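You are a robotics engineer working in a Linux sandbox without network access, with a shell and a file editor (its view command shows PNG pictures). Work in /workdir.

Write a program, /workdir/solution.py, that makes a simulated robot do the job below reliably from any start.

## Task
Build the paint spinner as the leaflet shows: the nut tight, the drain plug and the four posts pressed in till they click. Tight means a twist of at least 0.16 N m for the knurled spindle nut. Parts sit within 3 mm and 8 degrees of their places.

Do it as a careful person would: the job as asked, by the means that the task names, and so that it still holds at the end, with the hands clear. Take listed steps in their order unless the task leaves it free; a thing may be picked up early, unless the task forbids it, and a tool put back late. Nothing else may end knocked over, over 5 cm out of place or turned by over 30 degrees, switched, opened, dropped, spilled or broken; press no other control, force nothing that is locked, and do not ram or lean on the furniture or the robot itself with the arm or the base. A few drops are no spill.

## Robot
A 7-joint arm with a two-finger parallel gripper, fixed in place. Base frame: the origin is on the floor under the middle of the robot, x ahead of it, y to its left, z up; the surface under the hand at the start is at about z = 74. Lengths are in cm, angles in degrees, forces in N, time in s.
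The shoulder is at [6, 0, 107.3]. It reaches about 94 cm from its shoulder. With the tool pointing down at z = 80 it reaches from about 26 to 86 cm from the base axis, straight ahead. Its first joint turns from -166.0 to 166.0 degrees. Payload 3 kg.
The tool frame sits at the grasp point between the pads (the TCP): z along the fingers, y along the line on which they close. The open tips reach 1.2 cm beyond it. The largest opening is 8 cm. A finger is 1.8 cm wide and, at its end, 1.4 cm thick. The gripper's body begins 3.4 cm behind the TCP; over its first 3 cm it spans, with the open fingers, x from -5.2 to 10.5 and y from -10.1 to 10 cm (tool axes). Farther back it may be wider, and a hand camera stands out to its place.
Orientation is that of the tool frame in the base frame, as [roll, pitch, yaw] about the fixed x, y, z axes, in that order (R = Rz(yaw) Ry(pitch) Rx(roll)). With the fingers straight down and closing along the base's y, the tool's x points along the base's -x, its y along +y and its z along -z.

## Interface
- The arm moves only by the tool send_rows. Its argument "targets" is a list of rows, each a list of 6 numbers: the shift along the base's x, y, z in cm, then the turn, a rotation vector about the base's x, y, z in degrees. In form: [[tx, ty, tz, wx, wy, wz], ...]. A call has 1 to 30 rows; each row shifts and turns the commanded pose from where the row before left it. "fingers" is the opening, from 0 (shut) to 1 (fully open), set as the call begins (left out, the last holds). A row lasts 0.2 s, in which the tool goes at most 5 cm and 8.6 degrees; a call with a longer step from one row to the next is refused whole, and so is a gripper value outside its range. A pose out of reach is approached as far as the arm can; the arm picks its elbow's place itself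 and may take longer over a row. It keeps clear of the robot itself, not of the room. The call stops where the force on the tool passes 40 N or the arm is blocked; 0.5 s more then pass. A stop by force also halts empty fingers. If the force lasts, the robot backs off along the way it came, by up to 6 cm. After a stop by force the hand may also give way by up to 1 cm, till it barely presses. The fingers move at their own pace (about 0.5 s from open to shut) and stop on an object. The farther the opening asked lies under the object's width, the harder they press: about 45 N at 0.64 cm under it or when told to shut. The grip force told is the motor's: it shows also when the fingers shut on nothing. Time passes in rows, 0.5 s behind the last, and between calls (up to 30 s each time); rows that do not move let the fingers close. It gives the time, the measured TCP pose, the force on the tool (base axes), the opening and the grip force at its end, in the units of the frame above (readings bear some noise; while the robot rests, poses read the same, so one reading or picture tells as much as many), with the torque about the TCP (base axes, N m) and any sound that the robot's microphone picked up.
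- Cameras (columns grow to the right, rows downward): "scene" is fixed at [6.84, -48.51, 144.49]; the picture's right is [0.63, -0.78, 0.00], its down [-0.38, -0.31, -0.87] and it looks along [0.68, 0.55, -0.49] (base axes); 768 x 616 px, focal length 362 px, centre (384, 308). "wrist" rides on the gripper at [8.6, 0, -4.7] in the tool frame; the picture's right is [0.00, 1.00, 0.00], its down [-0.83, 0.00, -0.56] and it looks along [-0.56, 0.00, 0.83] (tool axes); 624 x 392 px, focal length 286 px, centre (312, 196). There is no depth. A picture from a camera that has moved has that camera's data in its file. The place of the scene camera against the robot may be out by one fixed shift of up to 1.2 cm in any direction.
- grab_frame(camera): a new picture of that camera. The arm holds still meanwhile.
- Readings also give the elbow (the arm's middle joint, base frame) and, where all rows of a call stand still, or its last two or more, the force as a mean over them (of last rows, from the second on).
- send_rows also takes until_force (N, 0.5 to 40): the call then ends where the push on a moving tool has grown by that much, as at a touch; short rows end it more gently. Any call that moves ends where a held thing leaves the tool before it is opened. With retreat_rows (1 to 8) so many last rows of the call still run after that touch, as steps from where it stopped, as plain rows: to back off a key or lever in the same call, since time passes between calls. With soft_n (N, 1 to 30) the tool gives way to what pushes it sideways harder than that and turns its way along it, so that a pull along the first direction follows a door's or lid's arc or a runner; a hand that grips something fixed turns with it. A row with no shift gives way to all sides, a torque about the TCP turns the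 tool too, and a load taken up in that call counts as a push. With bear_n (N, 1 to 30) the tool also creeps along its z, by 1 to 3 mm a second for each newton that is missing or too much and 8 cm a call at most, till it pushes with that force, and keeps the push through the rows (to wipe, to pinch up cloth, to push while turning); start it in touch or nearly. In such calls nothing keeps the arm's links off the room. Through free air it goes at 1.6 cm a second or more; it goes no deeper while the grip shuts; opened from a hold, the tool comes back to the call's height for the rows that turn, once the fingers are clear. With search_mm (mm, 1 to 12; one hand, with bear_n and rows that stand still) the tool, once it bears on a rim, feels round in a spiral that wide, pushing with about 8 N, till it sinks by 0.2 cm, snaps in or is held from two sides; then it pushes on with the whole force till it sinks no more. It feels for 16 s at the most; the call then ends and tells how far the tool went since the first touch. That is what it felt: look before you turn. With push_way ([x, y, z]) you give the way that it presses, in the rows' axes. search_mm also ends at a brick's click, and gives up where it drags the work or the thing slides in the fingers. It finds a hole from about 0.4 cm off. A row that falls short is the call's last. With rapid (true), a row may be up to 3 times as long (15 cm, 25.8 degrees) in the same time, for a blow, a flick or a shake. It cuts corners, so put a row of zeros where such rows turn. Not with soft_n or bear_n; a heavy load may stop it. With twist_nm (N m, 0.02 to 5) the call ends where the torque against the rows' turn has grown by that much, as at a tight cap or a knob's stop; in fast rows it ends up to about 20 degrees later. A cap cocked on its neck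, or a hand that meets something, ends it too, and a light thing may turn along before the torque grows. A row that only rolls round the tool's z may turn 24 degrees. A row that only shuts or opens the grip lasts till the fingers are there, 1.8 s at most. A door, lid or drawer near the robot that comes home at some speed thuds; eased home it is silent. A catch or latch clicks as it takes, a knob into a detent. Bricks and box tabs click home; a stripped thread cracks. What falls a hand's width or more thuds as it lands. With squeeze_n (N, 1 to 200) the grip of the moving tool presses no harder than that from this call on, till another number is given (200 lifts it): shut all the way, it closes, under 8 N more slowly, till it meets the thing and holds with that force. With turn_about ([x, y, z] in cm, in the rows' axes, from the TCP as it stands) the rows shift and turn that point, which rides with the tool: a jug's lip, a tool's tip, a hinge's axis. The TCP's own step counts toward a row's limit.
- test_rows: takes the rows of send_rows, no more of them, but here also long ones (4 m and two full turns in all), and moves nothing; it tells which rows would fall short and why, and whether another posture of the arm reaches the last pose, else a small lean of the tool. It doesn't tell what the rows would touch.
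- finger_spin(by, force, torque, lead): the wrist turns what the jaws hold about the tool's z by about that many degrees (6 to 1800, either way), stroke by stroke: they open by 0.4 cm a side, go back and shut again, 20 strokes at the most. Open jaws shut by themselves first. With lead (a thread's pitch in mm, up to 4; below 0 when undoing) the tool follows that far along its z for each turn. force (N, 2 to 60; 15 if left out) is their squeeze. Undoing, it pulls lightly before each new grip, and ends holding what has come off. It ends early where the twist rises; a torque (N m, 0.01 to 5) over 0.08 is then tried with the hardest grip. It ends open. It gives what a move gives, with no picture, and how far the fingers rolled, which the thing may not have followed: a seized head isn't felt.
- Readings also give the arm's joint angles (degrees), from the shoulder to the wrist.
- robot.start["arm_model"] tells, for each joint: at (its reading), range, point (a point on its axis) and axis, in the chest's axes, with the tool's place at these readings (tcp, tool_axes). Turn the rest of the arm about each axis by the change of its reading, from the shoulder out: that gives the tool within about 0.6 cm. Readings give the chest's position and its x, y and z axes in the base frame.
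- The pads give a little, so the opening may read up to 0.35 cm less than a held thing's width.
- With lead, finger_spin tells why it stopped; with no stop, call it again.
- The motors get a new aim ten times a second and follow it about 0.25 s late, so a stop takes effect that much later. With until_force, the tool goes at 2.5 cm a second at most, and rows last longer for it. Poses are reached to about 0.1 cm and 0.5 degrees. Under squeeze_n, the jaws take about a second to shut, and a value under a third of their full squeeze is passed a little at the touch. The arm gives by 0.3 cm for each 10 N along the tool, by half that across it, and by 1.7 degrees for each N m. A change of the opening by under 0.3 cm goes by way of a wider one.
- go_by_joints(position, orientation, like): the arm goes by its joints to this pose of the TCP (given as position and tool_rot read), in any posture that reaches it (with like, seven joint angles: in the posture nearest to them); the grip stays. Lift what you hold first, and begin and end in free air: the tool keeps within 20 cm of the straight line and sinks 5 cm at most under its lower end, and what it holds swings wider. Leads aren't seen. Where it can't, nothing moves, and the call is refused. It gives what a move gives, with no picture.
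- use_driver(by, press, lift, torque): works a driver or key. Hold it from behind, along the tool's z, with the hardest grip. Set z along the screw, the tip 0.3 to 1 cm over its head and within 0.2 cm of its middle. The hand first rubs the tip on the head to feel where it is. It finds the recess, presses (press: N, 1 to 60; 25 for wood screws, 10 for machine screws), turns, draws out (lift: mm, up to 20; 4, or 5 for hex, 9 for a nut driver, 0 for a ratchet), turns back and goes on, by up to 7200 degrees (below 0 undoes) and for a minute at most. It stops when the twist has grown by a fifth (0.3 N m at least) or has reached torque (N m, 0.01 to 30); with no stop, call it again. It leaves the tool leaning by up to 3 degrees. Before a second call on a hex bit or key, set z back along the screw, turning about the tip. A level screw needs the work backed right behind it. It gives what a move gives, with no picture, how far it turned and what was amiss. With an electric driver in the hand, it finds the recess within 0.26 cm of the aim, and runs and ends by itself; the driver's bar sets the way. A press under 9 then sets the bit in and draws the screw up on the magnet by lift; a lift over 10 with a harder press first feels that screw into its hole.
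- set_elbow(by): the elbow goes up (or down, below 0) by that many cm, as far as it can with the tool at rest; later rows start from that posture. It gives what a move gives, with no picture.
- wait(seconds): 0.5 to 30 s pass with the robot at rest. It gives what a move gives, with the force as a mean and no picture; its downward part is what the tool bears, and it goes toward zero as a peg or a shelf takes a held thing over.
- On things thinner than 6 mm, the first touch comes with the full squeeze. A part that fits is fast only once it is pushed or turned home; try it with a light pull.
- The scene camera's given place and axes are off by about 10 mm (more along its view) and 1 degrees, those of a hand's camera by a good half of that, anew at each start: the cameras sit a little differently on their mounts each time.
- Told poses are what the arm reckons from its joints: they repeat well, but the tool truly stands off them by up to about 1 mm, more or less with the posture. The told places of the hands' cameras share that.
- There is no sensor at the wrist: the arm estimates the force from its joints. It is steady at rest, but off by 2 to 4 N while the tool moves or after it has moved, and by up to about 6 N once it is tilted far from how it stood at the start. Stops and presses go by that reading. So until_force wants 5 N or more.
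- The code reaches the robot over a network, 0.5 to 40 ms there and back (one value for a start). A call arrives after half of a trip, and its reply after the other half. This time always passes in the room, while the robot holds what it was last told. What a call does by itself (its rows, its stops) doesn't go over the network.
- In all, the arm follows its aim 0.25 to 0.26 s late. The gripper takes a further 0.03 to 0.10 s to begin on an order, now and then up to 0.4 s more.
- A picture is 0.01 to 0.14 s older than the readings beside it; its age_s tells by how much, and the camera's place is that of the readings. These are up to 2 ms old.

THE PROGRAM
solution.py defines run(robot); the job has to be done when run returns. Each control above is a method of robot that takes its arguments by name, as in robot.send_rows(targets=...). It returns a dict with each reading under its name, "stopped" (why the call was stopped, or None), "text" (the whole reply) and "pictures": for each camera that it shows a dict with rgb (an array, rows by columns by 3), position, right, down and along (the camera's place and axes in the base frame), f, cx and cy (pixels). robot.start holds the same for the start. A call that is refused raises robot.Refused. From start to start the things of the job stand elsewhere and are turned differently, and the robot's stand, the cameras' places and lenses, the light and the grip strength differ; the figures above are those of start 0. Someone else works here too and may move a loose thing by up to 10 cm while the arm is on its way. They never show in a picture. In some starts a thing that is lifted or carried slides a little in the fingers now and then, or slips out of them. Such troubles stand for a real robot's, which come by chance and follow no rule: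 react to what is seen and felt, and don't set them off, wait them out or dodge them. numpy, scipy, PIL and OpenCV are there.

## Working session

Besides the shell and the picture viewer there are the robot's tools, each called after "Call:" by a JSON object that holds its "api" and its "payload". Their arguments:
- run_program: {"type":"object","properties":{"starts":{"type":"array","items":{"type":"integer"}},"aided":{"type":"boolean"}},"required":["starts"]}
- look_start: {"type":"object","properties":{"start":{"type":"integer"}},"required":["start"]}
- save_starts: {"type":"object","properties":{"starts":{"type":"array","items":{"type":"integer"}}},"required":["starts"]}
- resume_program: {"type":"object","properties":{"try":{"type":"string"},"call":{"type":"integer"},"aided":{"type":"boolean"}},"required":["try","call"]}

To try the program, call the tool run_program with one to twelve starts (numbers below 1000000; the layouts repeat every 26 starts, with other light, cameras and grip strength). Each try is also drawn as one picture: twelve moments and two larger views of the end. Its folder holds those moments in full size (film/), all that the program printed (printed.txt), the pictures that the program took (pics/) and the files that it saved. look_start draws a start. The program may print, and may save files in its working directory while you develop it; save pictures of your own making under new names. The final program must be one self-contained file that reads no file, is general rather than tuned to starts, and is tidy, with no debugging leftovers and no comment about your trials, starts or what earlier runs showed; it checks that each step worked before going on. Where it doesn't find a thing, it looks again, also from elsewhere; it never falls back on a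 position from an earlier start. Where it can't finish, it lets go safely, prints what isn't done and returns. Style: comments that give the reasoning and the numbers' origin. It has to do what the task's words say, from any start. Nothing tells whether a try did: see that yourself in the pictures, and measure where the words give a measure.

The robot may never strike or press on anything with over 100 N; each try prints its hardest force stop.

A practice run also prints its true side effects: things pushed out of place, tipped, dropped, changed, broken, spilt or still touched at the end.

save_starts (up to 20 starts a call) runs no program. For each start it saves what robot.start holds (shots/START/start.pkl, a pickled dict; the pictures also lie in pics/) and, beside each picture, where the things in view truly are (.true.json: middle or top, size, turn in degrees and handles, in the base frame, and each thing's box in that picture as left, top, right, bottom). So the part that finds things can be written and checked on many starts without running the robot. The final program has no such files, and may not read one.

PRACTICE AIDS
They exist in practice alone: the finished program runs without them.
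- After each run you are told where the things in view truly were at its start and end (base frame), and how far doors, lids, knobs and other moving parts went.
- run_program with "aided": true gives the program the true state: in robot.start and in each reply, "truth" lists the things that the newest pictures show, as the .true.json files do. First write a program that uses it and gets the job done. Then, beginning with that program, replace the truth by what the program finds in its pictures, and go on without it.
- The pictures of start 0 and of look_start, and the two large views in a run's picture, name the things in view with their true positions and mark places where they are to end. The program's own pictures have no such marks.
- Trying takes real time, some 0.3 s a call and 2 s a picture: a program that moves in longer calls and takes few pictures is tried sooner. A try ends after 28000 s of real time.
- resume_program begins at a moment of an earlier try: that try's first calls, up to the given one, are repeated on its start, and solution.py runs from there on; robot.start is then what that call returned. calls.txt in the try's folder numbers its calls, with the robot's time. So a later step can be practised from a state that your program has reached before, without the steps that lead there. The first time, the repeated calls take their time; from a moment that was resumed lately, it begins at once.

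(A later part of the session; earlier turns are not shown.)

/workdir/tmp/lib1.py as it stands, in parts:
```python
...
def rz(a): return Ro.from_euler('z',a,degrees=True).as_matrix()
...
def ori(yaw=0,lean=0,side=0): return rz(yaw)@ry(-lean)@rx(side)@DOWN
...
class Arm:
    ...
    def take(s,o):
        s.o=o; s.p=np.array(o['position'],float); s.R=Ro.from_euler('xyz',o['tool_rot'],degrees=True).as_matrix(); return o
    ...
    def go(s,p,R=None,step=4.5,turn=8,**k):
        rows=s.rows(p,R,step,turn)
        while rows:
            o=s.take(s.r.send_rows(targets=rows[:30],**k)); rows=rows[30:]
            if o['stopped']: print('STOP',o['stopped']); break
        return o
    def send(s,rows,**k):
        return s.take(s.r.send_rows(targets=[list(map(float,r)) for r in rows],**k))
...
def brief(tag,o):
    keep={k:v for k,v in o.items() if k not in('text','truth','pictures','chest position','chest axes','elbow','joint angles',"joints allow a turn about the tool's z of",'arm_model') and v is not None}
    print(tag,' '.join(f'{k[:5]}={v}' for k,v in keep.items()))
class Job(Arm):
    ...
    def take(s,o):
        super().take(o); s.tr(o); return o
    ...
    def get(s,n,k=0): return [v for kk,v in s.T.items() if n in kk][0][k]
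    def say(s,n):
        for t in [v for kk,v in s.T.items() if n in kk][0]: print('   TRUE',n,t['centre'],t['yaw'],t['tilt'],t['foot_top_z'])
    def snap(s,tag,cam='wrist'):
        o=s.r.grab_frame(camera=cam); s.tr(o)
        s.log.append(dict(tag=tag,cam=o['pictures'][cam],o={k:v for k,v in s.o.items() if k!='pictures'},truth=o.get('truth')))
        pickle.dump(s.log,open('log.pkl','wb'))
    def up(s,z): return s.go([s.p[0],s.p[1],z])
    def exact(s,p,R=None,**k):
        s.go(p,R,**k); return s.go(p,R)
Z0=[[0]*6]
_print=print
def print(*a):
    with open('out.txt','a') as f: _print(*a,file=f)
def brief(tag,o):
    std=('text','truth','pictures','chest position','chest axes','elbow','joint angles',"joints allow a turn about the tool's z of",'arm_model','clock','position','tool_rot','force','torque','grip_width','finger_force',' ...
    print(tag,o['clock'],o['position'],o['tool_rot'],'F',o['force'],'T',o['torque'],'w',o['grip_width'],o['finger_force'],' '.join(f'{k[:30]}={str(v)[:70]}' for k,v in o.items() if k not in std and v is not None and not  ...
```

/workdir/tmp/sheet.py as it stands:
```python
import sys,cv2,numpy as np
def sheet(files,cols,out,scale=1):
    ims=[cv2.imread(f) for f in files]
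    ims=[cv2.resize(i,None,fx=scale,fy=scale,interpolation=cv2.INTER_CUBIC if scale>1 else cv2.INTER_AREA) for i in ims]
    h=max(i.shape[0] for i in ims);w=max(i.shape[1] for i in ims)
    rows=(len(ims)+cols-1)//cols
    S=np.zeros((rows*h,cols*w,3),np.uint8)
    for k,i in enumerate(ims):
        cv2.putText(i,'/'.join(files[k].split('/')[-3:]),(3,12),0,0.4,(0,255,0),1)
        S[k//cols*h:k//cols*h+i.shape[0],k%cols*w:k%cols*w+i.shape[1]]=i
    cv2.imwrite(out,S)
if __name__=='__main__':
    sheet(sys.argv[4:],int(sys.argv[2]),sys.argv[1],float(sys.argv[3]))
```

```bash
cd /workdir; cat $(ls -d runs/* | tail -1)/out.txt
```

```text
--- 75.27 6 3.6 [ 68.39 -28.55  75.28]
close 151.8 [68.4, -28.55, 75.28] [179.9, -0.1, 179.9] F [-0.6, 1.1, -1.8] T [-0.17, 0.01, -0.06] w 2.69 7.0 
lift 152.9 [68.42, -28.48, 76.8] [179.9, -0.1, 179.9] F [-0.8, 1.8, -1.3] T [-0.26, -0.08, -0.1] w 2.69 7.1 
   TRUE washer [68.4, -28.5, 75.6] -75.0 0 [75.5, 75.7]
hard 154.2 [68.37, -28.55, 76.79] [-179.8, 0.3, 179.9] F [0.4, 1.5, -1.3] T [-0.25, 0.27, -0.03] w 2.64 18.0 
   TRUE washer [68.4, -28.6, 75.6] -75.0 1 [75.5, 75.8]
   TRUE washer [68.4, -28.5, 74.1] -75.0 0 [74.0, 74.2]
--- 75.22 6 3.6 [ 68.4  -28.42  75.21]
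close 163.8 [68.38, -28.43, 75.2] [-179.9, 0.1, -179.6] F [0.6, -1.3, -2.4] T [0.18, 0.17, -0.07] w 2.69 6.2 
lift 164.9 [68.38, -28.44, 76.72] [-179.9, 0.1, 179.8] F [0.7, -0.2, -3.3] T [-0.07, 0.15, -0.18] w 2.69 6.0 
   TRUE washer [68.4, -28.4, 75.7] -75.0 0 [75.6, 75.8]
hard 166.3 [68.38, -28.44, 76.73] [-179.9, 0.1, 179.9] F [0.7, -0.5, -3.2] T [-0.06, 0.19, -0.2] w 2.64 17.7 
   TRUE washer [68.4, -28.4, 75.7] -75.0 0 [75.6, 75.8]
   TRUE washer [68.4, -28.4, 74.1] -75.0 0 [74.0, 74.2]
--- 75.17 6 3.6 [ 68.36 -28.31  75.17]
close 175.1 [68.43, -28.33, 75.17] [-179.9, 0.3, -179.8] F [-0.4, -0.7, -2.2] T [0.0, 0.11, 0.07] w 2.69 6.2 
lift 176.2 [68.38, -28.33, 76.61] [179.9, -0.1, -179.8] F [1.5, -0.7, -2.5] T [0.03, 0.15, -0.14] w 2.69 6.0 
   TRUE washer [68.3, -28.3, 75.5] -75.0 0 [75.4, 75.6]
hard 177.5 [68.38, -28.33, 76.69] [179.9, -0.1, 179.7] F [1.5, -0.1, -1.8] T [-0.13, 0.21, 0.03] w 2.64 17.6 
   TRUE washer [68.4, -28.3, 75.6] -75.0 0 [75.5, 75.7]
   TRUE washer [68.4, -28.4, 74.1] -75.0 0 [74.0, 74.2]
--- 75.22 15 3.6 [ 68.41 -28.37  75.19]
close 186.6 [68.41, -28.36, 75.19] [-179.9, 0.3, -179.7] F [1.5, 0.7, -2.1] T [-0.08, 0.3, -0.04] w 2.66 13.3 
lift 187.7 [68.33, -28.33, 76.65] [179.9, -0.1, 179.7] F [0.1, -0.6, -1.7] T [0.08, 0.11, -0.06] w 2.66 13.5 
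   TRUE washer [68.3, -28.3, 75.6] -75.0 1 [75.4, 75.7]
hard 189.0 [68.33, -28.33, 76.65] [179.9, -0.1, 179.7] F [0.0, -0.5, -1.3] T [0.03, 0.12, -0.07] w 2.64 15.5 
   TRUE washer [68.3, -28.3, 75.6] -75.0 1 [75.4, 75.7]
   TRUE washer [68.3, -28.3, 74.1] -75.0 0 [74.0, 74.2]
--- 75.22 200 3.6 [ 68.33 -28.28  75.22]
close 198.1 [68.33, -28.28, 75.22] [179.9, -0.2, 179.8] F [1.2, 0.7, -1.5] T [-0.18, 0.17, -0.08] w 2.62 26.8 
lift 199.2 [68.29, -28.27, 76.75] [179.9, -0.2, -179.7] F [1.4, 0.3, -2.0] T [-0.07, 0.11, -0.17] w 2.62 26.7 
   TRUE washer [68.3, -28.3, 75.7] -74.0 0 [75.6, 75.8]
hard 200.5 [68.29, -28.26, 76.75] [-179.8, 0.3, -179.8] F [1.6, 0.0, -1.3] T [-0.06, 0.11, 0.08] w 2.64 16.5 
   TRUE washer [68.3, -28.3, 75.7] -74.0 1 [75.5, 75.8]
   TRUE washer [68.3, -28.2, 74.1] -75.0 0 [74.0, 74.2]
--- 75.3 200 3.6 [ 68.24 -28.1   75.31]
close 209.3 [68.24, -28.1, 75.36] [179.9, -0.1, -179.9] F [0.8, -1.5, 0.2] T [0.23, 0.22, 0.0] w 0.0 18.7 
lift 210.4 [68.24, -28.1, 76.81] [-179.9, 0.3, 179.8] F [0.5, -0.2, -2.2] T [-0.09, 0.03, -0.07] w 0.0 19.0 
   TRUE washer [68.3, -28.0, 74.1] -75.0 0 [74.0, 74.2]
hard 211.8 [68.26, -28.08, 76.83] [-179.9, 0.2, 179.8] F [0.8, -0.6, -1.9] T [-0.03, 0.18, -0.02] w 0.0 19.2 
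   TRUE washer [68.3, -28.0, 74.1] -75.0 0 [74.0, 74.2]
   TRUE washer [68.3, -28.0, 74.1] -75.0 0 [74.0, 74.2]
--- 75.1 6 3.6 [ 68.32 -28.01  75.18]
close 219.2 [68.37, -27.87, 75.17] [-180.0, -0.1, -179.7] F [0.7, 1.1, -2.5] T [-0.24, 0.03, -0.07] w 3.04 0.0 stopped=stopped in row 1: the force on the tool passed its limit at 40 N (the 
lift 220.3 [68.41, -27.93, 76.63] [-180.0, 0.0, -179.7] F [-0.2, 0.3, -0.1] T [-0.05, -0.05, 0.01] w 3.04 0.0 
   TRUE washer [68.3, -28.0, 74.1] -75.0 0 [74.0, 74.2]
hard 222.3 [68.41, -27.94, 76.64] [180.0, 0.0, 179.9] F [-0.7, 0.4, 0.0] T [-0.11, 0.17, -0.01] w 0.0 20.7 
   TRUE washer [68.3, -28.0, 74.1] -75.0 0 [74.0, 74.2]
   TRUE washer [68.3, -28.0, 74.1] -75.0 0 [74.0, 74.2]
```

```bash
cd /workdir; grep -n "17[5-9]\.\|18[0-2]\." runs/007_start17/calls.txt | head -8; cat tmp/lib1.py > solution.py; cat >> solution.py <<'E'
def run(robot):
    a=Job(robot); a.snap('s','scene')
    F=np.array([69,8.03,0])
    def pick(n,z,w,yaw=0,k=0,sq=200):
        a.snap('s','scene'); P=np.array(a.get(n,k)['centre'])+[0,.05,0]; R=ori(yaw)
        a.up(95);a.go([*P[:2],95],R,fingers=w/8); a.exact([*P[:2],z+3],R); a.exact([*P[:2],z],R)
        a.send(Z0*6,fingers=0,squeeze_n=6)
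        brief('close '+n,a.send(Z0*3,fingers=0,squeeze_n=sq)); a.go(a.p+[0,0,3],R,step=1);a.snap('held '+n); a.say(n); a.go([*a.p[:2],95],R)
    n='washer'
    pick(n,75.22,3.6,0,sq=12); R=ori(0)
    a.go([*F[:2],95],R); a.exact([*F[:2],90.6],R); a.snap('over '+n); a.say(n)
    o=a.go([*F[:2],88.7],R,step=.3,until_force=6); brief('down',o); a.say(n)
    brief('open',a.send(Z0*2,fingers=.55)); a.up(91); a.snap('after '+n); a.say(n);a.up(95)
    n='nut'
    pick(n,75.3,4.2,0); R=ori(0)
    a.go([*F[:2],95],R); a.exact([*F[:2],90.8],R); a.snap('over '+n); a.say(n)
    o=a.go([*F[:2],88.7],R,step=.2,until_force=6); brief('down',o); a.say(n)
    o=a.take(robot.finger_spin(by=1800,lead=1.25,torque=0.2,force=30)); brief('spin',o); a.say(n)
    z=a.p[2]
    for k in range(3):
        a.exact([*F[:2],z],ori(110)); a.snap('nut')
        brief('close',a.send(Z0*3,fingers=0,squeeze_n=200))
        for j in range(11):
            o=a.send([[0,0,-.004,0,0,-10]]*2+Z0*3,twist_nm=0.5); 
            print('  tw',o['tool_rot'][2],o['torque'][2],o['force'][2],a.get(n)['yaw'],a.get('red spinner')['yaw'],(o['stopped'] or '')[17:60],o.get('heard'))
            if o['stopped'] or o['torque'][2]>.45: break
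        z=a.p[2]
        e=o['stopped'] or o['torque'][2]>.45
        brief('open',a.send(Z0*3,fingers=.5)); a.say(n)
        if e: break
    a.up(91); a.snap('after '+n); a.say(n);a.up(95)
    for n,k,z,ang,h in (('red canvas',0,77.4,149,86.4),('yellow canvas',0,76.6,239,87.2)):
        pick(n,z,3.4,0,k); R=ori(ang+180); H=F+rz(ang)@[8,0,0]
        a.go([*H[:2],95],R); a.exact([*H[:2],h+z-74+.4],R); a.snap('over '+n); a.say(n); print(H)
        brief('touch',a.go(a.p+[0,0,-0.9],R,step=.2,until_force=6)); a.say(n)
        brief('search',a.send(Z0*3,bear_n=20,search_mm=4)); a.say(n); a.snap('in'); a.say(n.replace('canvas','spinner'))
        brief('open',a.send(Z0*2,fingers=0.4)); a.up(95)
    _print('done')
E
```

```text
164:164 175.9 s send_rows
165:165 176.7 s send_rows
166:166 176.7 s grab_frame
167:167 177.4 s send_rows
168:168 177.4 s grab_frame
169:169 179.7 s send_rows
170:170 181.0 s send_rows
171:171 181.7 s send_rows
```

Call:
{"api": "resume_program", "payload": {"try": "007_start17", "call": 167, "aided": true}}

```text
start 17: the program ran to its end; ended at 345 s after 133 calls; force stops 0; side effects: none; picture: runs/009_start17/film.png
truly, at the start (base frame, cm): splash bowl middle [53.2, 37.2, 76.5], turned -107.0 degrees; spacer sleeve middle [48.1, -4.2, 74.7], turned 83.0 degrees; ball bearing middle [48.7, -31.5, 74.5], turned 96.0 degrees; paint shield middle [77.0, -31.4, 74.6], turned -150.0 degrees; spinner hub middle [47.8, -24.5, 75.6], turned -121.0 degrees; wide washer middle [68.4, -28.6, 74.1], turned -69.0 degrees; red spinner arm middle [72.4, -14.3, 75.8], turned -5.0 degrees; yellow spinner arm middle [69.5, -20.8, 75.8], turned 0.0 degrees; drain plug middle [54.8, 5.2, 75.3], turned 65.0 degrees; red canvas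 post middle [57.7, -24.4, 76.0], turned 90.0 degrees; red canvas post middle [78.1, -2.7, 76.0], turned -78.0 degrees; yellow canvas post middle [56.2, -10.8, 75.6], turned 163.0 degrees; yellow canvas post middle [94.1, -11.4, 75.6], turned -30.0 degrees; knurled spindle nut middle [53.6, -0.4, 74.7], turned -60.0 degrees; cast spinner foot middle [69.0, 8.0, 81.4], turned -90.0 degrees
truly, at the end (base frame, cm): splash bowl middle [68.8, 8.1, 78.5], turned -109.0 degrees; paint shield middle [68.9, 8.1, 83.3], turned -131.0 degrees; spinner hub middle [68.9, 8.1, 85.6], turned -119.0 degrees; wide washer middle [68.9, 8.0, 87.9], turned -70.0 degrees; red spinner arm middle [68.9, 8.1, 86.2], turned -29.0 degrees; yellow spinner arm middle [68.6, 7.8, 87.3], turned 63.0 degrees; drain plug middle [60.0, 11.3, 77.3], turned 46.0 degrees; red canvas post middle [61.8, 12.0, 87.0], turned 62.0 degrees; red canvas post middle [78.1, -2.7, 76.0], turned -78.0 degrees; yellow canvas post middle [64.8, 0.7, 86.1], turned -138.0 degrees; yellow canvas post middle [94.1, -11.4, 75.6], turned -30.0 degrees; knurled spindle nut middle [65.0, 10.2, 86.8], turned -69.0 degrees; cast spinner foot middle [68.9, 8.1, 81.4], turned -90.0 degrees; leaflet middle [96.0, 14.7, 87.3], turned -75.0 degrees
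done
```

```bash
cd /workdir; cat $(ls -d runs/* | tail -1)/out.txt
```

```text
close washer 187.6 [68.36, -28.56, 75.21] [179.9, -0.2, -180.0] F [1.9, -0.4, -1.0] T [0.0, 0.32, -0.1] w 2.66 10.8 
   TRUE washer [68.4, -28.5, 77.1] -75.0 0 [77.0, 77.2]
   TRUE washer [69.1, 8.0, 89.4] -75.0 1 [89.3, 89.6]
down 195.8 [68.96, 8.13, 88.65] [179.9, 0.2, -180.0] F [0.5, -0.7, -0.5] T [-0.11, 0.07, 0.05] w 2.66 10.3 
   TRUE washer [69.0, 8.1, 87.5] -75.0 2 [87.4, 87.7]
open 196.9 [68.96, 8.12, 88.65] [179.9, 0.2, -180.0] F [0.8, 0.1, -1.2] T [-0.12, 0.04, -0.01] w 4.35 0.1 
   TRUE washer [69.0, 8.0, 87.3] -75.0 0 [87.2, 87.4]
close nut 207.6 [53.54, -0.3, 75.26] [179.9, 0.2, 179.9] F [0.0, -0.4, -2.0] T [0.03, 0.09, -0.02] w 2.75 26.4 
   TRUE nut [53.6, -0.3, 77.7] -60.0 1 [77.0, 78.4]
   TRUE nut [69.0, 8.2, 90.1] -60.0 1 [89.4, 90.8]
STOP stopped in row 5: the force on the tool changed by as much as was asked; the commanded pose now lies on the row's line, as far along as the tool got
down 215.6 [69.01, 8.14, 90.13] [180.0, -0.4, -179.6] F [0.5, 0.8, -1.4] T [-0.16, 0.12, -0.01] w 2.75 26.4 stopped=stopped in row 5: the force on the tool changed by as much as was aske
   TRUE nut [69.0, 8.2, 89.6] -60.0 1 [88.9, 90.3]
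spin 234.8 [68.99, 8.11, 89.87] [179.9, -0.3, -119.9] F [0.7, 0.7, -1.2] T [-0.18, 0.14, -0.02] w 0.74 26.1 stopped=the grip shut on nothing fingers rolled=120.0 strokes=2
   TRUE nut [65.3, 9.8, 87.1] -68.0 180 [86.4, 87.8]
close 238.6 [68.93, 8.09, 89.84] [-179.8, 0.2, -69.6] F [-4.4, -0.2, -1.0] T [0.19, 0.23, -0.02] w 0.72 27.0 
  tw -89.9 0.07 -1.4 -68.0 -29.0  None
  tw -109.6 -0.04 0.0 -68.0 -29.0  None
  tw -130.0 -0.06 -1.7 -68.0 -29.0  None
  tw -150.1 0.06 0.3 -68.0 -29.0  None
  tw -170.2 -0.05 -1.6 -68.0 -29.0  None
  tw 169.7 -0.06 -0.9 -68.0 -29.0  None
  tw 150.1 0.06 -2.6 -68.0 -29.0  None
  tw 129.7 0.08 -0.3 -68.0 -29.0  None
  tw 109.8 -0.05 -1.2 -68.0 -29.0  None
  tw 90.0 -0.02 -0.8 -68.0 -29.0  None
  tw 69.7 -0.04 -1.0 -68.0 -29.0  None
open 256.4 [69.04, 7.99, 89.89] [-179.5, 0.1, 69.7] F [1.1, 0.1, -1.4] T [-0.08, 0.25, 0.05] w 4.02 0.1 
   TRUE nut [65.3, 9.8, 87.1] -68.0 180 [86.4, 87.8]
close 261.8 [69.06, 8.12, 89.83] [-179.7, 0.0, 28.7] F [1.4, -2.1, -0.8] T [0.01, 0.08, -0.06] w 0.74 26.6 
  tw 28.7 -0.08 -0.7 -68.0 -29.0  None
  tw 28.7 -0.09 -0.7 -68.0 -29.0  None
  tw 28.8 -0.06 -0.7 -68.0 -29.0  None
  tw 28.8 -0.08 -0.7 -68.0 -29.0  None
  tw 28.8 -0.07 -0.6 -68.0 -29.0  None
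  tw 28.8 -0.08 -0.8 -68.0 -29.0  None
  tw 28.8 -0.08 -0.9 -68.0 -29.0  None
  tw 28.8 -0.07 -1.0 -68.0 -29.0  None
  tw 28.8 -0.07 -1.0 -68.0 -29.0  None
  tw 28.8 -0.07 -0.9 -68.0 -29.0  None
  tw 28.8 -0.07 -0.9 -68.0 -29.0  None
open 270.9 [69.06, 8.12, 89.83] [-179.8, 0.0, 28.8] F [-0.6, 0.3, -0.9] T [-0.05, 0.11, -0.03] w 4.03 0.0 
   TRUE nut [65.3, 9.8, 87.1] -68.0 180 [86.4, 87.8]
close 273.6 [69.06, 8.12, 89.83] [-179.8, 0.0, 28.8] F [-0.2, 0.1, -0.9] T [-0.06, 0.1, -0.06] w 0.74 27.3 
  tw 28.8 -0.04 -1.0 -68.0 -29.0  None
  tw 28.8 -0.05 -0.8 -68.0 -29.0  None
  tw 28.8 -0.05 -0.7 -68.0 -29.0  None
  tw 28.8 -0.07 -0.9 -68.0 -29.0  None
  tw 28.8 -0.05 -0.9 -68.0 -29.0  None
  tw 28.8 -0.07 -0.8 -68.0 -29.0  None
  tw 28.8 -0.09 -0.8 -68.0 -29.0  None
  tw 28.7 -0.09 -0.8 -68.0 -29.0  None
  tw 28.7 -0.07 -0.7 -68.0 -29.0  None
  tw 28.7 -0.08 -0.8 -68.0 -29.0  None
  tw 28.7 -0.07 -0.8 -68.0 -29.0  None
open 282.6 [69.06, 8.12, 89.83] [-179.8, 0.0, 28.8] F [-0.2, -0.1, -0.9] T [-0.06, 0.08, -0.05] w 4.03 0.0 
   TRUE nut [65.3, 9.8, 87.1] -68.0 180 [86.4, 87.8]
   TRUE nut [65.3, 9.8, 87.1] -68.0 180 [86.4, 87.8]
close red canvas 296.7 [57.84, -24.3, 77.42] [-179.9, 0.0, 179.6] F [0.5, 0.8, -1.5] T [-0.08, 0.05, -0.05] w 1.41 25.8 
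   TRUE red canvas [57.6, -24.3, 79.1] 90.0 0 [77.0, 81.1]
   TRUE red canvas [78.1, -2.7, 76.0] -78.0 0 [74.0, 78.1]
   TRUE red canvas [62.0, 12.3, 88.9] 59.0 1 [86.8, 91.0]
   TRUE red canvas [78.1, -2.7, 76.0] -78.0 0 [74.0, 78.1]
[62.14266159 12.1503046   0.        ]
touch 304.6 [62.17, 12.16, 89.33] [-179.8, 0.0, 149.0] F [-0.6, -0.6, -1.6] T [0.02, -0.02, 0.09] w 1.41 25.6 
   TRUE red canvas [62.0, 12.3, 88.0] 59.0 1 [85.9, 90.0]
   TRUE red canvas [78.1, -2.7, 76.0] -78.0 0 [74.0, 78.1]
search 315.6 [61.88, 12.34, 87.69] [179.9, 1.7, 149.1] F [0.5, 1.6, 5.6] T [-0.1, 0.22, -0.07] w 1.41 25.9 stopped=stopped in row 3: it sank and bears again, or is held from two sides;  the tool went since the first =[-0.33, 0.28, -0.31] heard=snap
   TRUE red canvas [61.9, 12.3, 86.4] 59.0 11 [84.2, 88.5]
   TRUE red canvas [78.1, -2.7, 76.0] -78.0 0 [74.0, 78.1]
   TRUE red spinner [68.9, 8.1, 86.4] -31.0 12 [83.9, 88.8]
open 317.6 [61.85, 12.35, 87.83] [-180.0, 1.7, 149.1] F [2.0, 0.4, -0.9] T [-0.02, 0.34, -0.03] w 3.2 0.1 
close yellow canvas 328.7 [56.23, -10.74, 76.61] [179.8, 0.2, 179.6] F [-0.5, -0.3, -1.7] T [-0.04, -0.05, 0.0] w 1.41 24.6 
   TRUE yellow canvas [56.2, -10.7, 78.7] 163.0 0 [77.0, 80.3]
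   TRUE yellow canvas [94.1, -11.4, 75.6] -30.0 0 [74.0, 77.3]
   TRUE yellow canvas [64.8, 1.1, 89.3] -138.0 0 [87.6, 90.9]
   TRUE yellow canvas [94.1, -11.4, 75.6] -30.0 0 [74.0, 77.3]
[64.8796954   1.17266159  0.        ]
touch 336.4 [64.87, 1.2, 89.32] [-179.9, 0.0, -121.0] F [2.2, 0.5, 0.1] T [-0.12, 0.31, 0.06] w 1.41 24.2 
   TRUE yellow canvas [64.9, 1.1, 88.4] -138.0 0 [86.7, 90.0]
   TRUE yellow canvas [94.1, -11.4, 75.6] -30.0 0 [74.0, 77.3]
search 342.3 [65.35, 1.53, 85.69] [-179.8, 3.1, -120.9] F [0.7, -0.4, 3.3] T [-0.11, 0.29, 0.12] w 1.41 24.5 stopped=stopped in row 3: it sank and bears again, or is held from two sides;  the tool went since the first =[0.3, 0.19, -0.83]
   TRUE yellow canvas [65.4, 1.6, 84.8] -138.0 9 [83.0, 86.5]
   TRUE yellow canvas [94.1, -11.4, 75.6] -30.0 0 [74.0, 77.3]
   TRUE yellow spinner [68.8, 7.9, 87.5] 62.0 33 [82.0, 93.1]
open 344.3 [65.37, 1.46, 85.81] [-180.0, 3.1, -120.9] F [2.1, 1.4, -1.9] T [-0.31, 0.41, -0.07] w 3.22 0.0 
```

```bash
cd /workdir; grep  "215\.6" runs/009_start17/calls.txt; python - <<'E'
s=open('solution.py').read()
i=s.index("    n='washer'\n"); j=s.index("    o=a.take(robot.finger_spin")
s=s[:i]+"    n='nut'\n    brief('search',a.send(Z0*3,bear_n=8,search_mm=3)); a.say(n); F=a.p.copy()\n"+s[j:]
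s=s.replace("a.exact([*F[:2],z],ori(110))","a.go([*F[:2],z],ori(0));a.exact([*F[:2],z],ori(110))")
open('solution.py','w').write(s)
E
```

```text
206 215.6 s send_rows
```

Call:
{"api": "resume_program", "payload": {"try": "009_start17", "call": 206, "aided": true}}

```text
start 17: the program ran to its end; ended at 422 s after 99 calls; force stops 0; side effects: none; picture: runs/010_start17/film.png
truly, at the start (base frame, cm): splash bowl middle [53.2, 37.2, 76.5], turned -107.0 degrees; spacer sleeve middle [48.1, -4.2, 74.7], turned 83.0 degrees; ball bearing middle [48.7, -31.5, 74.5], turned 96.0 degrees; paint shield middle [77.0, -31.4, 74.6], turned -150.0 degrees; spinner hub middle [47.8, -24.5, 75.6], turned -121.0 degrees; wide washer middle [68.4, -28.6, 74.1], turned -69.0 degrees; red spinner arm middle [72.4, -14.3, 75.8], turned -5.0 degrees; yellow spinner arm middle [69.5, -20.8, 75.8], turned 0.0 degrees; drain plug middle [54.8, 5.2, 75.3], turned 65.0 degrees; red canvas post middle [57.7, -24.4, 76.0], turned 90.0 degrees; red canvas post middle [78.1, -2.7, 76.0], turned -78.0 degrees; yellow canvas post middle [56.2, -10.8, 75.6], turned 163.0 degrees; yellow canvas post middle [94.1, -11.4, 75.6], turned -30.0 degrees; knurled spindle nut middle [53.6, -0.4, 74.7], turned -60.0 degrees; cast spinner foot middle [69.0, 8.0, 81.4], turned -90.0 degrees
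truly, at the end (base frame, cm): splash bowl middle [68.9, 8.1, 78.5], turned -110.0 degrees; paint shield middle [69.0, 8.0, 83.3], turned -134.0 degrees; spinner hub middle [69.0, 8.0, 85.6], turned -121.0 degrees; wide washer middle [68.9, 7.8, 87.6], turned -74.0 degrees; red spinner arm middle [69.1, 8.0, 86.0], turned -31.0 degrees; yellow spinner arm middle [69.0, 8.0, 86.8], turned 59.0 degrees; drain plug middle [60.0, 11.2, 77.3], turned 46.0 degrees; red canvas post middle [62.2, 12.2, 87.7], turned 58.0 degrees; red canvas post middle [78.1, -2.7, 76.0], turned -78.0 degrees; yellow canvas post middle [64.8, 1.2, 88.1], turned -139.0 degrees; yellow canvas post middle [94.1, -11.4, 75.6], turned -30.0 degrees; knurled spindle nut middle [69.0, 8.0, 88.4], turned 68.0 degrees; leaflet middle [96.0, 14.7, 87.3], turned -75.0 degrees
done
```

```bash
cd /workdir; cat $(ls -d runs/* | tail -1)/out.txt | grep -v "78.1, -2.7\|94.1"
```

```text
search 218.8 [68.88, 8.0, 89.53] [179.9, 0.0, 179.9] F [1.6, 1.0, -1.2] T [-0.21, 0.1, 0.05] w 2.75 26.5 stopped=stopped in row 3: it sank and bears again, or is held from two sides;  the tool went since the first =[-0.08, -0.16, -0.6]
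   TRUE nut [69.0, 8.0, 89.0] -61.0 0 [88.3, 89.7]
spin 278.7 [68.99, 8.0, 89.21] [179.5, 0.3, 59.6] F [0.7, 0.6, -1.1] T [-0.1, 0.14, -0.1] w 4.26 0.0 fingers rolled=1020.0 strokes=7
   TRUE nut [69.0, 8.0, 88.6] -1.0 0 [87.9, 89.3]
close 287.9 [68.99, 7.96, 89.21] [-179.8, 0.4, -70.1] F [3.4, 1.5, -1.6] T [-0.07, 0.05, -0.15] w 2.72 27.2 
  tw -90.3 -0.01 -1.9 -21.0 -31.0  None
  tw -110.4 -0.08 -2.6 -41.0 -31.0  None
  tw -130.2 -0.02 -1.6 -60.0 -31.0  None
  tw -150.3 -0.04 -1.8 -81.0 -31.0  None
  tw -170.5 -0.13 -1.8 -101.0 -31.0  None
  tw 169.9 -0.19 -1.0 -120.0 -31.0  None
  tw 149.7 0.06 -2.0 -136.0 -31.0  None
  tw 129.5 0.04 -0.8 -156.0 -31.0  None
  tw 109.8 0.0 -2.8 -176.0 -31.0  None
  tw 89.4 0.01 -2.5 164.0 -31.0  None
  tw 69.4 -0.04 -2.3 144.0 -31.0  None
open 305.8 [68.9, 7.91, 89.14] [-179.9, 0.5, 69.9] F [0.5, 0.0, -1.8] T [-0.15, 0.02, -0.04] w 3.98 0.0 
   TRUE nut [69.0, 8.0, 88.5] 144.0 0 [87.8, 89.2]
close 314.5 [68.94, 8.04, 89.09] [179.7, -0.1, -70.2] F [1.3, -1.6, -0.9] T [0.2, 0.11, 0.03] w 2.74 27.3 
  tw -89.9 -0.11 -0.6 124.0 -31.0  None
  tw -109.9 0.04 -1.6 104.0 -31.0  None
  tw -129.9 -0.03 -0.8 84.0 -31.0  None
  tw -150.2 -0.04 -1.1 64.0 -31.0  None
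  tw -170.3 0.01 -0.9 44.0 -31.0  None
  tw 169.8 -0.03 -0.7 24.0 -31.0  None
  tw 150.1 0.07 -1.5 5.0 -31.0  None
  tw 130.1 0.0 -1.3 -15.0 -31.0  None
  tw 110.2 -0.11 -1.9 -35.0 -31.0  None
  tw 89.9 -0.06 -1.1 -55.0 -31.0  None
  tw 70.1 0.11 -1.1 -75.0 -31.0  None
open 332.4 [68.86, 8.02, 89.14] [179.6, -0.1, 70.1] F [1.3, 0.8, -1.5] T [-0.21, 0.19, 0.06] w 4.03 0.0 
   TRUE nut [69.0, 8.0, 88.5] -75.0 0 [87.8, 89.2]
close 341.0 [68.94, 8.05, 89.05] [179.8, 0.1, -70.2] F [2.4, -0.9, -0.7] T [0.05, 0.24, 0.09] w 2.74 27.4 
  tw -90.4 -0.05 -0.5 -95.0 -31.0  None
  tw -110.1 -0.02 -0.7 -115.0 -31.0  None
  tw -130.4 -0.12 -1.6 -135.0 -31.0  None
  tw -150.4 -0.08 -1.7 -155.0 -31.0  None
  tw -170.4 -0.04 -1.5 -175.0 -31.0  None
  tw 169.9 0.07 -1.5 165.0 -31.0  None
  tw 149.7 -0.08 -2.2 145.0 -31.0  None
  tw 129.8 0.02 -0.1 125.0 -31.0  None
  tw 109.6 -0.13 -0.1 105.0 -31.0  None
  tw 89.9 0.08 -1.0 85.0 -31.0  None
  tw 69.7 -0.01 -2.4 65.0 -31.0  None
open 358.9 [68.88, 8.07, 89.08] [179.8, 0.1, 69.7] F [0.6, 1.3, -1.8] T [-0.21, 0.17, 0.02] w 4.03 0.2 
   TRUE nut [69.0, 8.0, 88.4] 65.0 0 [87.7, 89.1]
   TRUE nut [69.0, 8.0, 88.4] 65.0 0 [87.7, 89.1]
close red canvas 372.0 [57.65, -24.34, 77.37] [-179.8, -0.3, -179.5] F [0.3, 0.0, -1.0] T [-0.07, 0.27, -0.1] w 1.41 25.1 
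   TRUE red canvas [57.6, -24.4, 79.1] 89.0 0 [77.0, 81.1]
   TRUE red canvas [62.0, 12.1, 88.9] 58.0 0 [86.8, 90.9]
[62.02266159 12.1203046  89.53      ]
touch 379.8 [62.06, 12.12, 89.27] [-179.8, 0.1, 149.2] F [3.1, 0.0, -1.8] T [-0.13, 0.31, -0.03] w 1.41 25.0 
   TRUE red canvas [62.1, 12.1, 87.9] 59.0 0 [85.9, 90.0]
search 388.4 [61.89, 12.38, 88.24] [-179.8, 1.3, 149.4] F [0.0, -1.0, 3.1] T [0.1, 0.05, 0.01] w 1.41 25.1 stopped=stopped in row 3: it sank and bears again, or is held from two sides;  the tool went since the first =[-0.21, 0.25, -0.07] heard=snap
   TRUE red canvas [62.0, 12.3, 86.9] 58.0 7 [84.8, 89.0]
   TRUE red spinner [69.0, 8.1, 86.2] -31.0 7 [84.6, 87.7]
open 389.5 [61.95, 12.32, 88.06] [-179.8, 1.2, 149.4] F [-0.6, -1.3, -0.4] T [-0.08, -0.02, -0.02] w 3.22 0.0 
close yellow canvas 400.3 [56.17, -10.74, 76.57] [179.7, 0.0, 180.0] F [0.2, -0.3, -2.0] T [0.02, 0.1, -0.08] w 1.41 25.0 
   TRUE yellow canvas [56.2, -10.8, 78.6] 163.0 0 [76.9, 80.2]
   TRUE yellow canvas [64.7, 1.1, 89.3] -138.0 1 [87.6, 90.9]
[64.7596954   1.14266159 89.53      ]
touch 408.1 [64.73, 1.15, 89.29] [179.9, 0.1, -120.9] F [1.5, -1.2, -1.8] T [0.13, 0.25, 0.13] w 1.41 25.4 
   TRUE yellow canvas [64.8, 1.1, 88.4] -138.0 0 [86.7, 90.0]
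search 419.2 [64.6, 0.85, 88.03] [-179.5, 1.1, -120.4] F [2.0, 0.1, 3.1] T [-0.11, 0.39, -0.14] w 1.41 25.2 stopped=stopped in row 3: it sank and bears again, or is held from two sides;  the tool went since the first =[-0.2, -0.27, -0.09] heard=snap
   TRUE yellow canvas [64.7, 1.0, 87.1] -139.0 8 [85.3, 88.9]
   TRUE yellow spinner [68.9, 7.9, 86.9] 59.0 8 [85.1, 88.7]
open 421.1 [64.59, 0.87, 88.08] [-179.6, 0.9, -120.5] F [2.3, 0.4, -0.8] T [-0.17, 0.35, -0.06] w 3.22 0.1 
```

```bash
cd /workdir; grep  "358\.9" runs/010_start17/calls.txt; cat tmp/lib1.py > solution.py; cat >> solution.py <<'E'
def run(robot):
    a=Job(robot); a.snap('s'); n='nut'
    F=np.array([68.93,8.03,0]); z=a.p[2]
    for k in range(4):
        a.go([*F[:2],z],ori(0));a.exact([*F[:2],z],ori(110)); 
        brief('close',a.send(Z0*3,fingers=0,squeeze_n=200))
        for j in range(1 if k<2 else 22):
            o=a.send([[0,0,-.004,0,0,-10]]*(21 if k<2 else 1)+Z0*3); 
            print('  tw',o['tool_rot'][2],o['torque'][2],o['force'][2],a.get(n)['yaw'],a.get(n)['centre'][2],a.get('red spinner')['yaw'],a.get('bowl')['yaw'],(o['stopped'] or '')[17:60],o.get('heard'))
        z=a.p[2]
        brief('open',a.send(Z0*3,fingers=.5)); a.say(n)
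    _print('done')
E
```

```text
260 358.9 s send_rows
```

```bash
cd /workdir; ls runs; tail -15 solution.py
```

```text
003_start2
004_start2
005_start17
006_start17
007_start17
008_start17
009_start17
010_start17
def brief(tag,o):
    std=('text','truth','pictures','chest position','chest axes','elbow','joint angles',"joints allow a turn about the tool's z of",'arm_model','clock','position','tool_rot','force','torque','grip_width','finger_force','mean force','stops so far')
    print(tag,o['clock'],o['position'],o['tool_rot'],'F',o['force'],'T',o['torque'],'w',o['grip_width'],o['finger_force'],' '.join(f'{k[:30]}={str(v)[:70]}' for k,v in o.items() if k not in std and v is not None and not k.startswith('stopped in')))
def run(robot):
    a=Job(robot); a.snap('s'); n='nut'
    F=np.array([68.93,8.03,0]); z=a.p[2]
    for k in range(4):
        a.go([*F[:2],z],ori(0));a.exact([*F[:2],z],ori(110)); 
        brief('close',a.send(Z0*3,fingers=0,squeeze_n=200))
        for j in range(1 if k<2 else 22):
            o=a.send([[0,0,-.004,0,0,-10]]*(21 if k<2 else 1)+Z0*3); 
            print('  tw',o['tool_rot'][2],o['torque'][2],o['force'][2],a.get(n)['yaw'],a.get(n)['centre'][2],a.get('red spinner')['yaw'],a.get('bowl')['yaw'],(o['stopped'] or '')[17:60],o.get('heard'))
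        z=a.p[2]
        brief('open',a.send(Z0*3,fingers=.5)); a.say(n)
    _print('done')
```

Call:
{"api": "resume_program", "payload": {"try": "010_start17", "call": 260, "aided": true}}

```text
start 17: the program ran to its end; ended at 468 s after 67 calls; force stops 0; side effects: none; picture: runs/011_start17/film.png
truly, at the start (base frame, cm): splash bowl middle [53.2, 37.2, 76.5], turned -107.0 degrees; spacer sleeve middle [48.1, -4.2, 74.7], turned 83.0 degrees; ball bearing middle [48.7, -31.5, 74.5], turned 96.0 degrees; paint shield middle [77.0, -31.4, 74.6], turned -150.0 degrees; spinner hub middle [47.8, -24.5, 75.6], turned -121.0 degrees; wide washer middle [68.4, -28.6, 74.1], turned -69.0 degrees; red spinner arm middle [72.4, -14.3, 75.8], turned -5.0 degrees; yellow spinner arm middle [69.5, -20.8, 75.8], turned 0.0 degrees; drain plug middle [54.8, 5.2, 75.3], turned 65.0 degrees; red canvas post middle [57.7, -24.4, 76.0], turned 90.0 degrees; red canvas post middle [78.1, -2.7, 76.0], turned -78.0 degrees; yellow canvas post middle [56.2, -10.8, 75.6], turned 163.0 degrees; yellow canvas post middle [94.1, -11.4, 75.6], turned -30.0 degrees; knurled spindle nut middle [53.6, -0.4, 74.7], turned -60.0 degrees; cast spinner foot middle [69.0, 8.0, 81.4], turned -90.0 degrees
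truly, at the end (base frame, cm): splash bowl middle [68.9, 8.1, 78.5], turned -110.0 degrees; paint shield middle [69.0, 8.0, 83.3], turned -133.0 degrees; spinner hub middle [69.0, 8.0, 85.6], turned -121.0 degrees; wide washer middle [68.9, 8.0, 87.3], turned -75.0 degrees; red spinner arm middle [69.0, 8.0, 86.0], turned -31.0 degrees; yellow spinner arm middle [69.0, 8.0, 86.8], turned 59.0 degrees; drain plug middle [60.0, 11.2, 77.3], turned 46.0 degrees; red canvas post middle [57.7, -24.4, 76.0], turned 90.0 degrees; red canvas post middle [78.1, -2.7, 76.0], turned -78.0 degrees; yellow canvas post middle [56.2, -10.8, 75.6], turned 163.0 degrees; yellow canvas post middle [94.1, -11.4, 75.6], turned -30.0 degrees; knurled spindle nut middle [69.0, 8.0, 88.2], turned -61.0 degrees; cast spinner foot middle [69.0, 8.0, 81.4], turned -90.0 degrees; leaflet middle [96.0, 14.7, 87.3], turned -75.0 degrees
done
```

```bash
cd /workdir; cat $(ls -d runs/* | tail -1)/out.txt
```

```text
close 367.5 [68.93, 8.0, 89.07] [-179.9, 0.1, -70.1] F [-0.8, 0.4, -1.1] T [-0.22, 0.07, -0.04] w 2.67 26.9 
  tw 79.8 -0.02 -0.9 -145.0 88.3 -31.0 -110.0  None
open 375.6 [68.95, 7.99, 89.04] [-179.8, 0.2, 79.8] F [-1.7, -3.1, -1.3] T [0.21, -0.06, 0.03] w 3.97 0.1 
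   TRUE nut [69.0, 8.0, 88.3] -145.0 0 [87.6, 89.0]
close 384.1 [68.94, 8.03, 89.03] [-179.8, 0.2, -70.1] F [2.3, 0.4, 0.7] T [0.0, 0.08, -0.08] w 2.67 27.1 
  tw 79.6 -0.08 -0.6 4.0 88.2 -31.0 -110.0  None
open 390.7 [68.91, 8.05, 89.01] [-179.8, 0.3, 80.1] F [-0.8, -0.7, 0.2] T [-0.07, 0.1, -0.02] w 3.97 0.1 
   TRUE nut [69.0, 8.0, 88.2] 4.0 0 [87.5, 88.9]
close 399.1 [68.89, 8.11, 89.01] [-180.0, 0.5, -69.8] F [-0.3, -0.3, 0.5] T [-0.1, 0.32, -0.12] w 2.67 26.9 
  tw -79.9 -0.07 0.2 -6.0 88.2 -31.0 -110.0  None
  tw -90.0 -0.04 -2.0 -16.0 88.2 -31.0 -110.0  None
  tw -100.1 -0.13 -1.8 -26.0 88.2 -31.0 -110.0  None
  tw -110.0 0.02 -1.8 -36.0 88.2 -31.0 -110.0  None
  tw -119.8 0.04 -0.5 -45.0 88.2 -31.0 -110.0  None
  tw -129.6 0.06 -0.2 -54.0 88.2 -31.0 -110.0  None
  tw -139.7 0.16 -1.7 -61.0 88.2 -31.0 -110.0  None
  tw -150.1 0.09 -1.1 -61.0 88.2 -31.0 -110.0  None
  tw -160.2 0.08 -0.9 -61.0 88.2 -31.0 -110.0  None
  tw -169.7 0.34 -1.4 -61.0 88.2 -31.0 -110.0  None
  tw 179.9 0.07 -1.4 -61.0 88.2 -31.0 -110.0  None
  tw 169.8 -0.09 -2.0 -61.0 88.2 -31.0 -110.0  None
  tw 160.3 0.3 -1.2 -61.0 88.2 -31.0 -110.0  None
  tw 150.1 0.11 -1.1 -61.0 88.2 -31.0 -110.0  None
  tw 140.0 -0.02 -0.3 -61.0 88.2 -31.0 -110.0  None
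  tw 130.5 0.22 -0.2 -61.0 88.2 -31.0 -110.0  None
  tw 120.3 0.08 -0.3 -61.0 88.2 -31.0 -110.0  None
  tw 110.1 0.02 -0.7 -61.0 88.2 -31.0 -110.0  None
  tw 100.3 0.2 -0.8 -61.0 88.2 -31.0 -110.0  None
  tw 90.2 0.26 -1.5 -61.0 88.2 -31.0 -110.0  None
  tw 79.8 -0.07 -2.6 -61.0 88.2 -31.0 -110.0  None
  tw 70.2 0.1 -2.4 -61.0 88.2 -31.0 -110.0  None
open 429.1 [68.99, 8.06, 88.98] [-179.9, 0.3, 69.7] F [-0.2, -1.4, -2.4] T [0.07, 0.06, 0.0] w 3.98 0.0 
   TRUE nut [69.0, 8.0, 88.2] -61.0 0 [87.5, 88.9]
close 437.7 [68.89, 8.12, 89.02] [-179.9, -0.1, -70.4] F [0.9, 0.6, -1.9] T [-0.03, -0.02, 0.0] w 2.7 27.4 
  tw -79.3 0.27 -1.6 -61.0 88.2 -31.0 -110.0  None
  tw -89.7 0.04 -1.2 -61.0 88.2 -31.0 -110.0  None
  tw -100.0 0.04 -1.4 -61.0 88.2 -31.0 -110.0  None
  tw -109.8 0.32 1.3 -61.0 88.2 -31.0 -110.0  None
  tw -120.1 0.23 -2.2 -61.0 88.2 -31.0 -110.0  None
  tw -130.2 0.06 -1.6 -61.0 88.2 -31.0 -110.0  None
  tw -139.7 0.32 -2.7 -61.0 88.2 -31.0 -110.0  None
  tw -150.0 0.15 -1.7 -61.0 88.2 -31.0 -110.0  None
  tw -160.4 -0.04 -2.7 -61.0 88.2 -31.0 -110.0  None
  tw -169.7 0.27 -3.0 -61.0 88.2 -31.0 -110.0  None
  tw -179.9 0.14 -1.3 -61.0 88.2 -31.0 -110.0  None
  tw 169.6 -0.08 -1.1 -61.0 88.2 -31.0 -110.0  None
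  tw 160.4 0.34 -1.1 -61.0 88.2 -31.0 -110.0  None
  tw 150.1 0.03 -1.5 -61.0 88.2 -31.0 -110.0  None
  tw 139.9 -0.05 -4.0 -61.0 88.2 -31.0 -110.0  None
  tw 130.4 0.18 -3.8 -61.0 88.2 -31.0 -110.0  None
  tw 120.1 0.09 -3.3 -61.0 88.2 -31.0 -110.0  None
  tw 109.8 -0.08 -1.1 -61.0 88.2 -31.0 -110.0  None
  tw 100.2 0.25 -1.2 -61.0 88.2 -31.0 -110.0  None
  tw 89.9 0.06 -1.7 -61.0 88.2 -31.0 -110.0  None
  tw 79.8 0.07 -2.8 -61.0 88.2 -31.0 -110.0  None
  tw 70.2 0.21 -1.2 -61.0 88.2 -31.0 -110.0  None
open 467.9 [69.0, 8.11, 89.04] [179.9, 0.0, 70.2] F [1.3, 0.8, -1.8] T [-0.15, 0.16, -0.05] w 3.98 0.0 
   TRUE nut [69.0, 8.0, 88.2] -61.0 0 [87.5, 88.9]
```

```bash
cd /workdir
cat tmp/lib1.py > solution.py; cat >> solution.py <<'E'
def run(robot):
    a=Job(robot)
    def probe(tag,P,R):
        a.go([*P,93],R)
        a.go([*P,93],R)
        o=a.go([*P,74],R,step=1,until_force=7)
        ax=a.R[2]
        print(tag,'h',round(a.p[2]-74,2),'up in tool',np.round(ax,3),'F',o['force'],'T',o['torque'],o['joint angles'])
        a.go([*P,93],R)
    a.go([52,-8,100],ori(0),fingers=0.2)
    P=(55,-22)
    for t in (10,20,25,30,45,60): probe(f'camdown {t}',P,ori(-25,t))
    for t in (20,30,35,40,45): probe(f'backdown {t}',(45,-22),ori(-25,-t))
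    for t in (10,20,25,30,45,-25,-45): probe(f'side {t}',(50,-22),ori(-25,0,t))
    a.go([55,-22,95],ori(65)); a.go([55,-22,95],ori(155))
    for t in (45,50,60,70): probe(f'backdown {t}',(62,-25),ori(155,-t))
    a.snap('s','scene')
    _print('done')
E
python tmp/sheet.py tmp/a.png 3 0.7 shots/13/pics/000_scene.png shots/24/pics/000_scene.png shots/12/pics/000_scene.png
```

```text
(no output)
```

View /workdir/tmp/a.png

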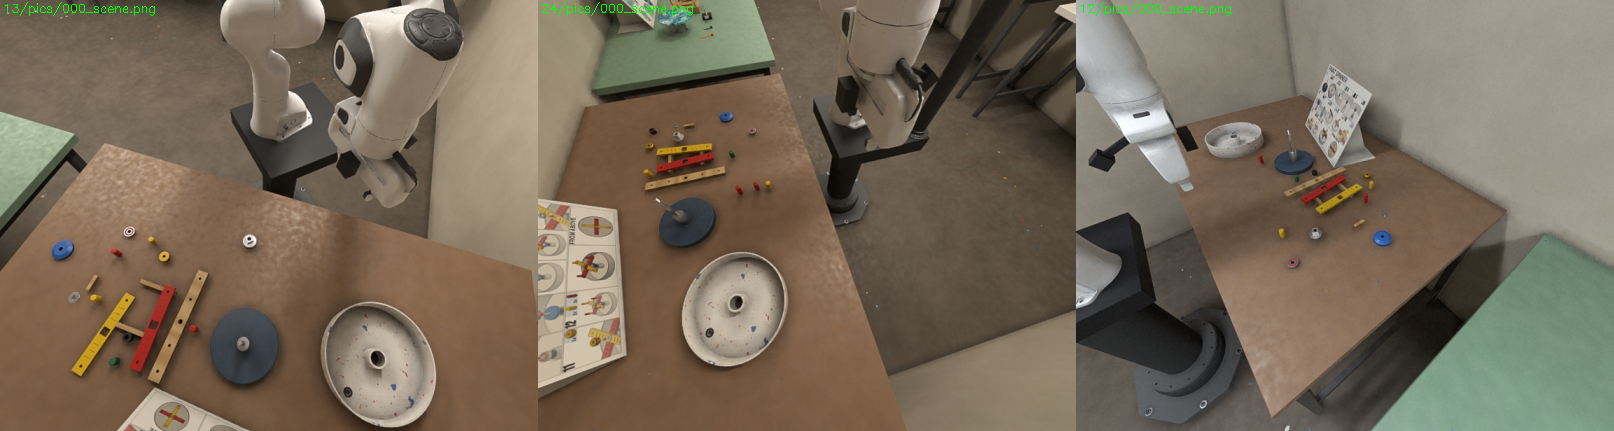

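```bash
cd /workdir; sed -i 's/(55,-22)/(50,30)/; s/ori(-25/ori(35/g; s/(45,-22)/(43,26)/; s/(50,-22)/(45,28)/; s/\[55,-22,95\],ori(65)/[50,30,95],ori(125)/; s/\[55,-22,95\]/[50,30,95]/; s/ori(155/ori(215/g; s/(62,-25)/(52,32)/; s/\[52,-8,100\]/[48,5,100]/' solution.py; tail -18 solution.py | grep -n "ori"
```

```text
10:    a.go([48,5,100],ori(0),fingers=0.2)
12:    for t in (10,20,25,30,45,60): probe(f'camdown {t}',P,ori(35,t))
13:    for t in (20,30,35,40,45): probe(f'backdown {t}',(43,26),ori(35,-t))
14:    for t in (10,20,25,30,45,-25,-45): probe(f'side {t}',(45,28),ori(35,0,t))
15:    a.go([50,30,95],ori(125)); a.go([50,30,95],ori(215))
16:    for t in (45,50,60,70): probe(f'backdown {t}',(52,32),ori(215,-t))
```

Call:
{"api": "run_program", "payload": {"starts": [23], "aided": true}}

```text
start 23: the program ran to its end; ended at 204 s after 92 calls; force stops 2, the hardest at 40 N; side effects: none; picture: runs/012_start23/film.png
truly, at the start (base frame, cm): splash bowl middle [69.3, 47.4, 76.5], turned 27.0 degrees; spacer sleeve middle [57.5, -12.6, 74.7], turned 13.0 degrees; ball bearing middle [59.6, -18.0, 74.5], turned -47.0 degrees; paint shield middle [40.6, -25.5, 74.6], turned 120.0 degrees; spinner hub middle [85.7, -34.6, 75.6], turned 170.0 degrees; wide washer middle [61.9, -26.1, 74.1], turned -57.0 degrees; red spinner arm middle [66.7, -3.9, 75.8], turned 2.0 degrees; yellow spinner arm middle [72.9, -12.2, 75.6], turned 16.0 degrees; drain plug middle [60.6, 5.0, 75.3], turned 61.0 degrees; red canvas post middle [53.8, -2.2, 76.0], turned -54.0 degrees; red canvas post middle [41.4, 3.9, 76.0], turned 42.0 degrees; yellow canvas post middle [87.7, -7.8, 75.6], turned -131.0 degrees; yellow canvas post middle [81.3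, 14.3, 75.6], turned 83.0 degrees; knurled spindle nut middle [90.4, -2.7, 74.7], turned -71.0 degrees
truly, at the end (base frame, cm): splash bowl middle [69.3, 47.4, 76.5], turned 27.0 degrees; paint shield middle [40.6, -25.5, 74.6], turned 120.0 degrees; red canvas post middle [41.4, 3.9, 76.0], turned 42.0 degrees; yellow canvas post middle [81.3, 14.3, 75.6], turned 83.0 degrees; cast spinner foot middle [69.0, 18.0, 81.4], turned -90.0 degrees
done
```

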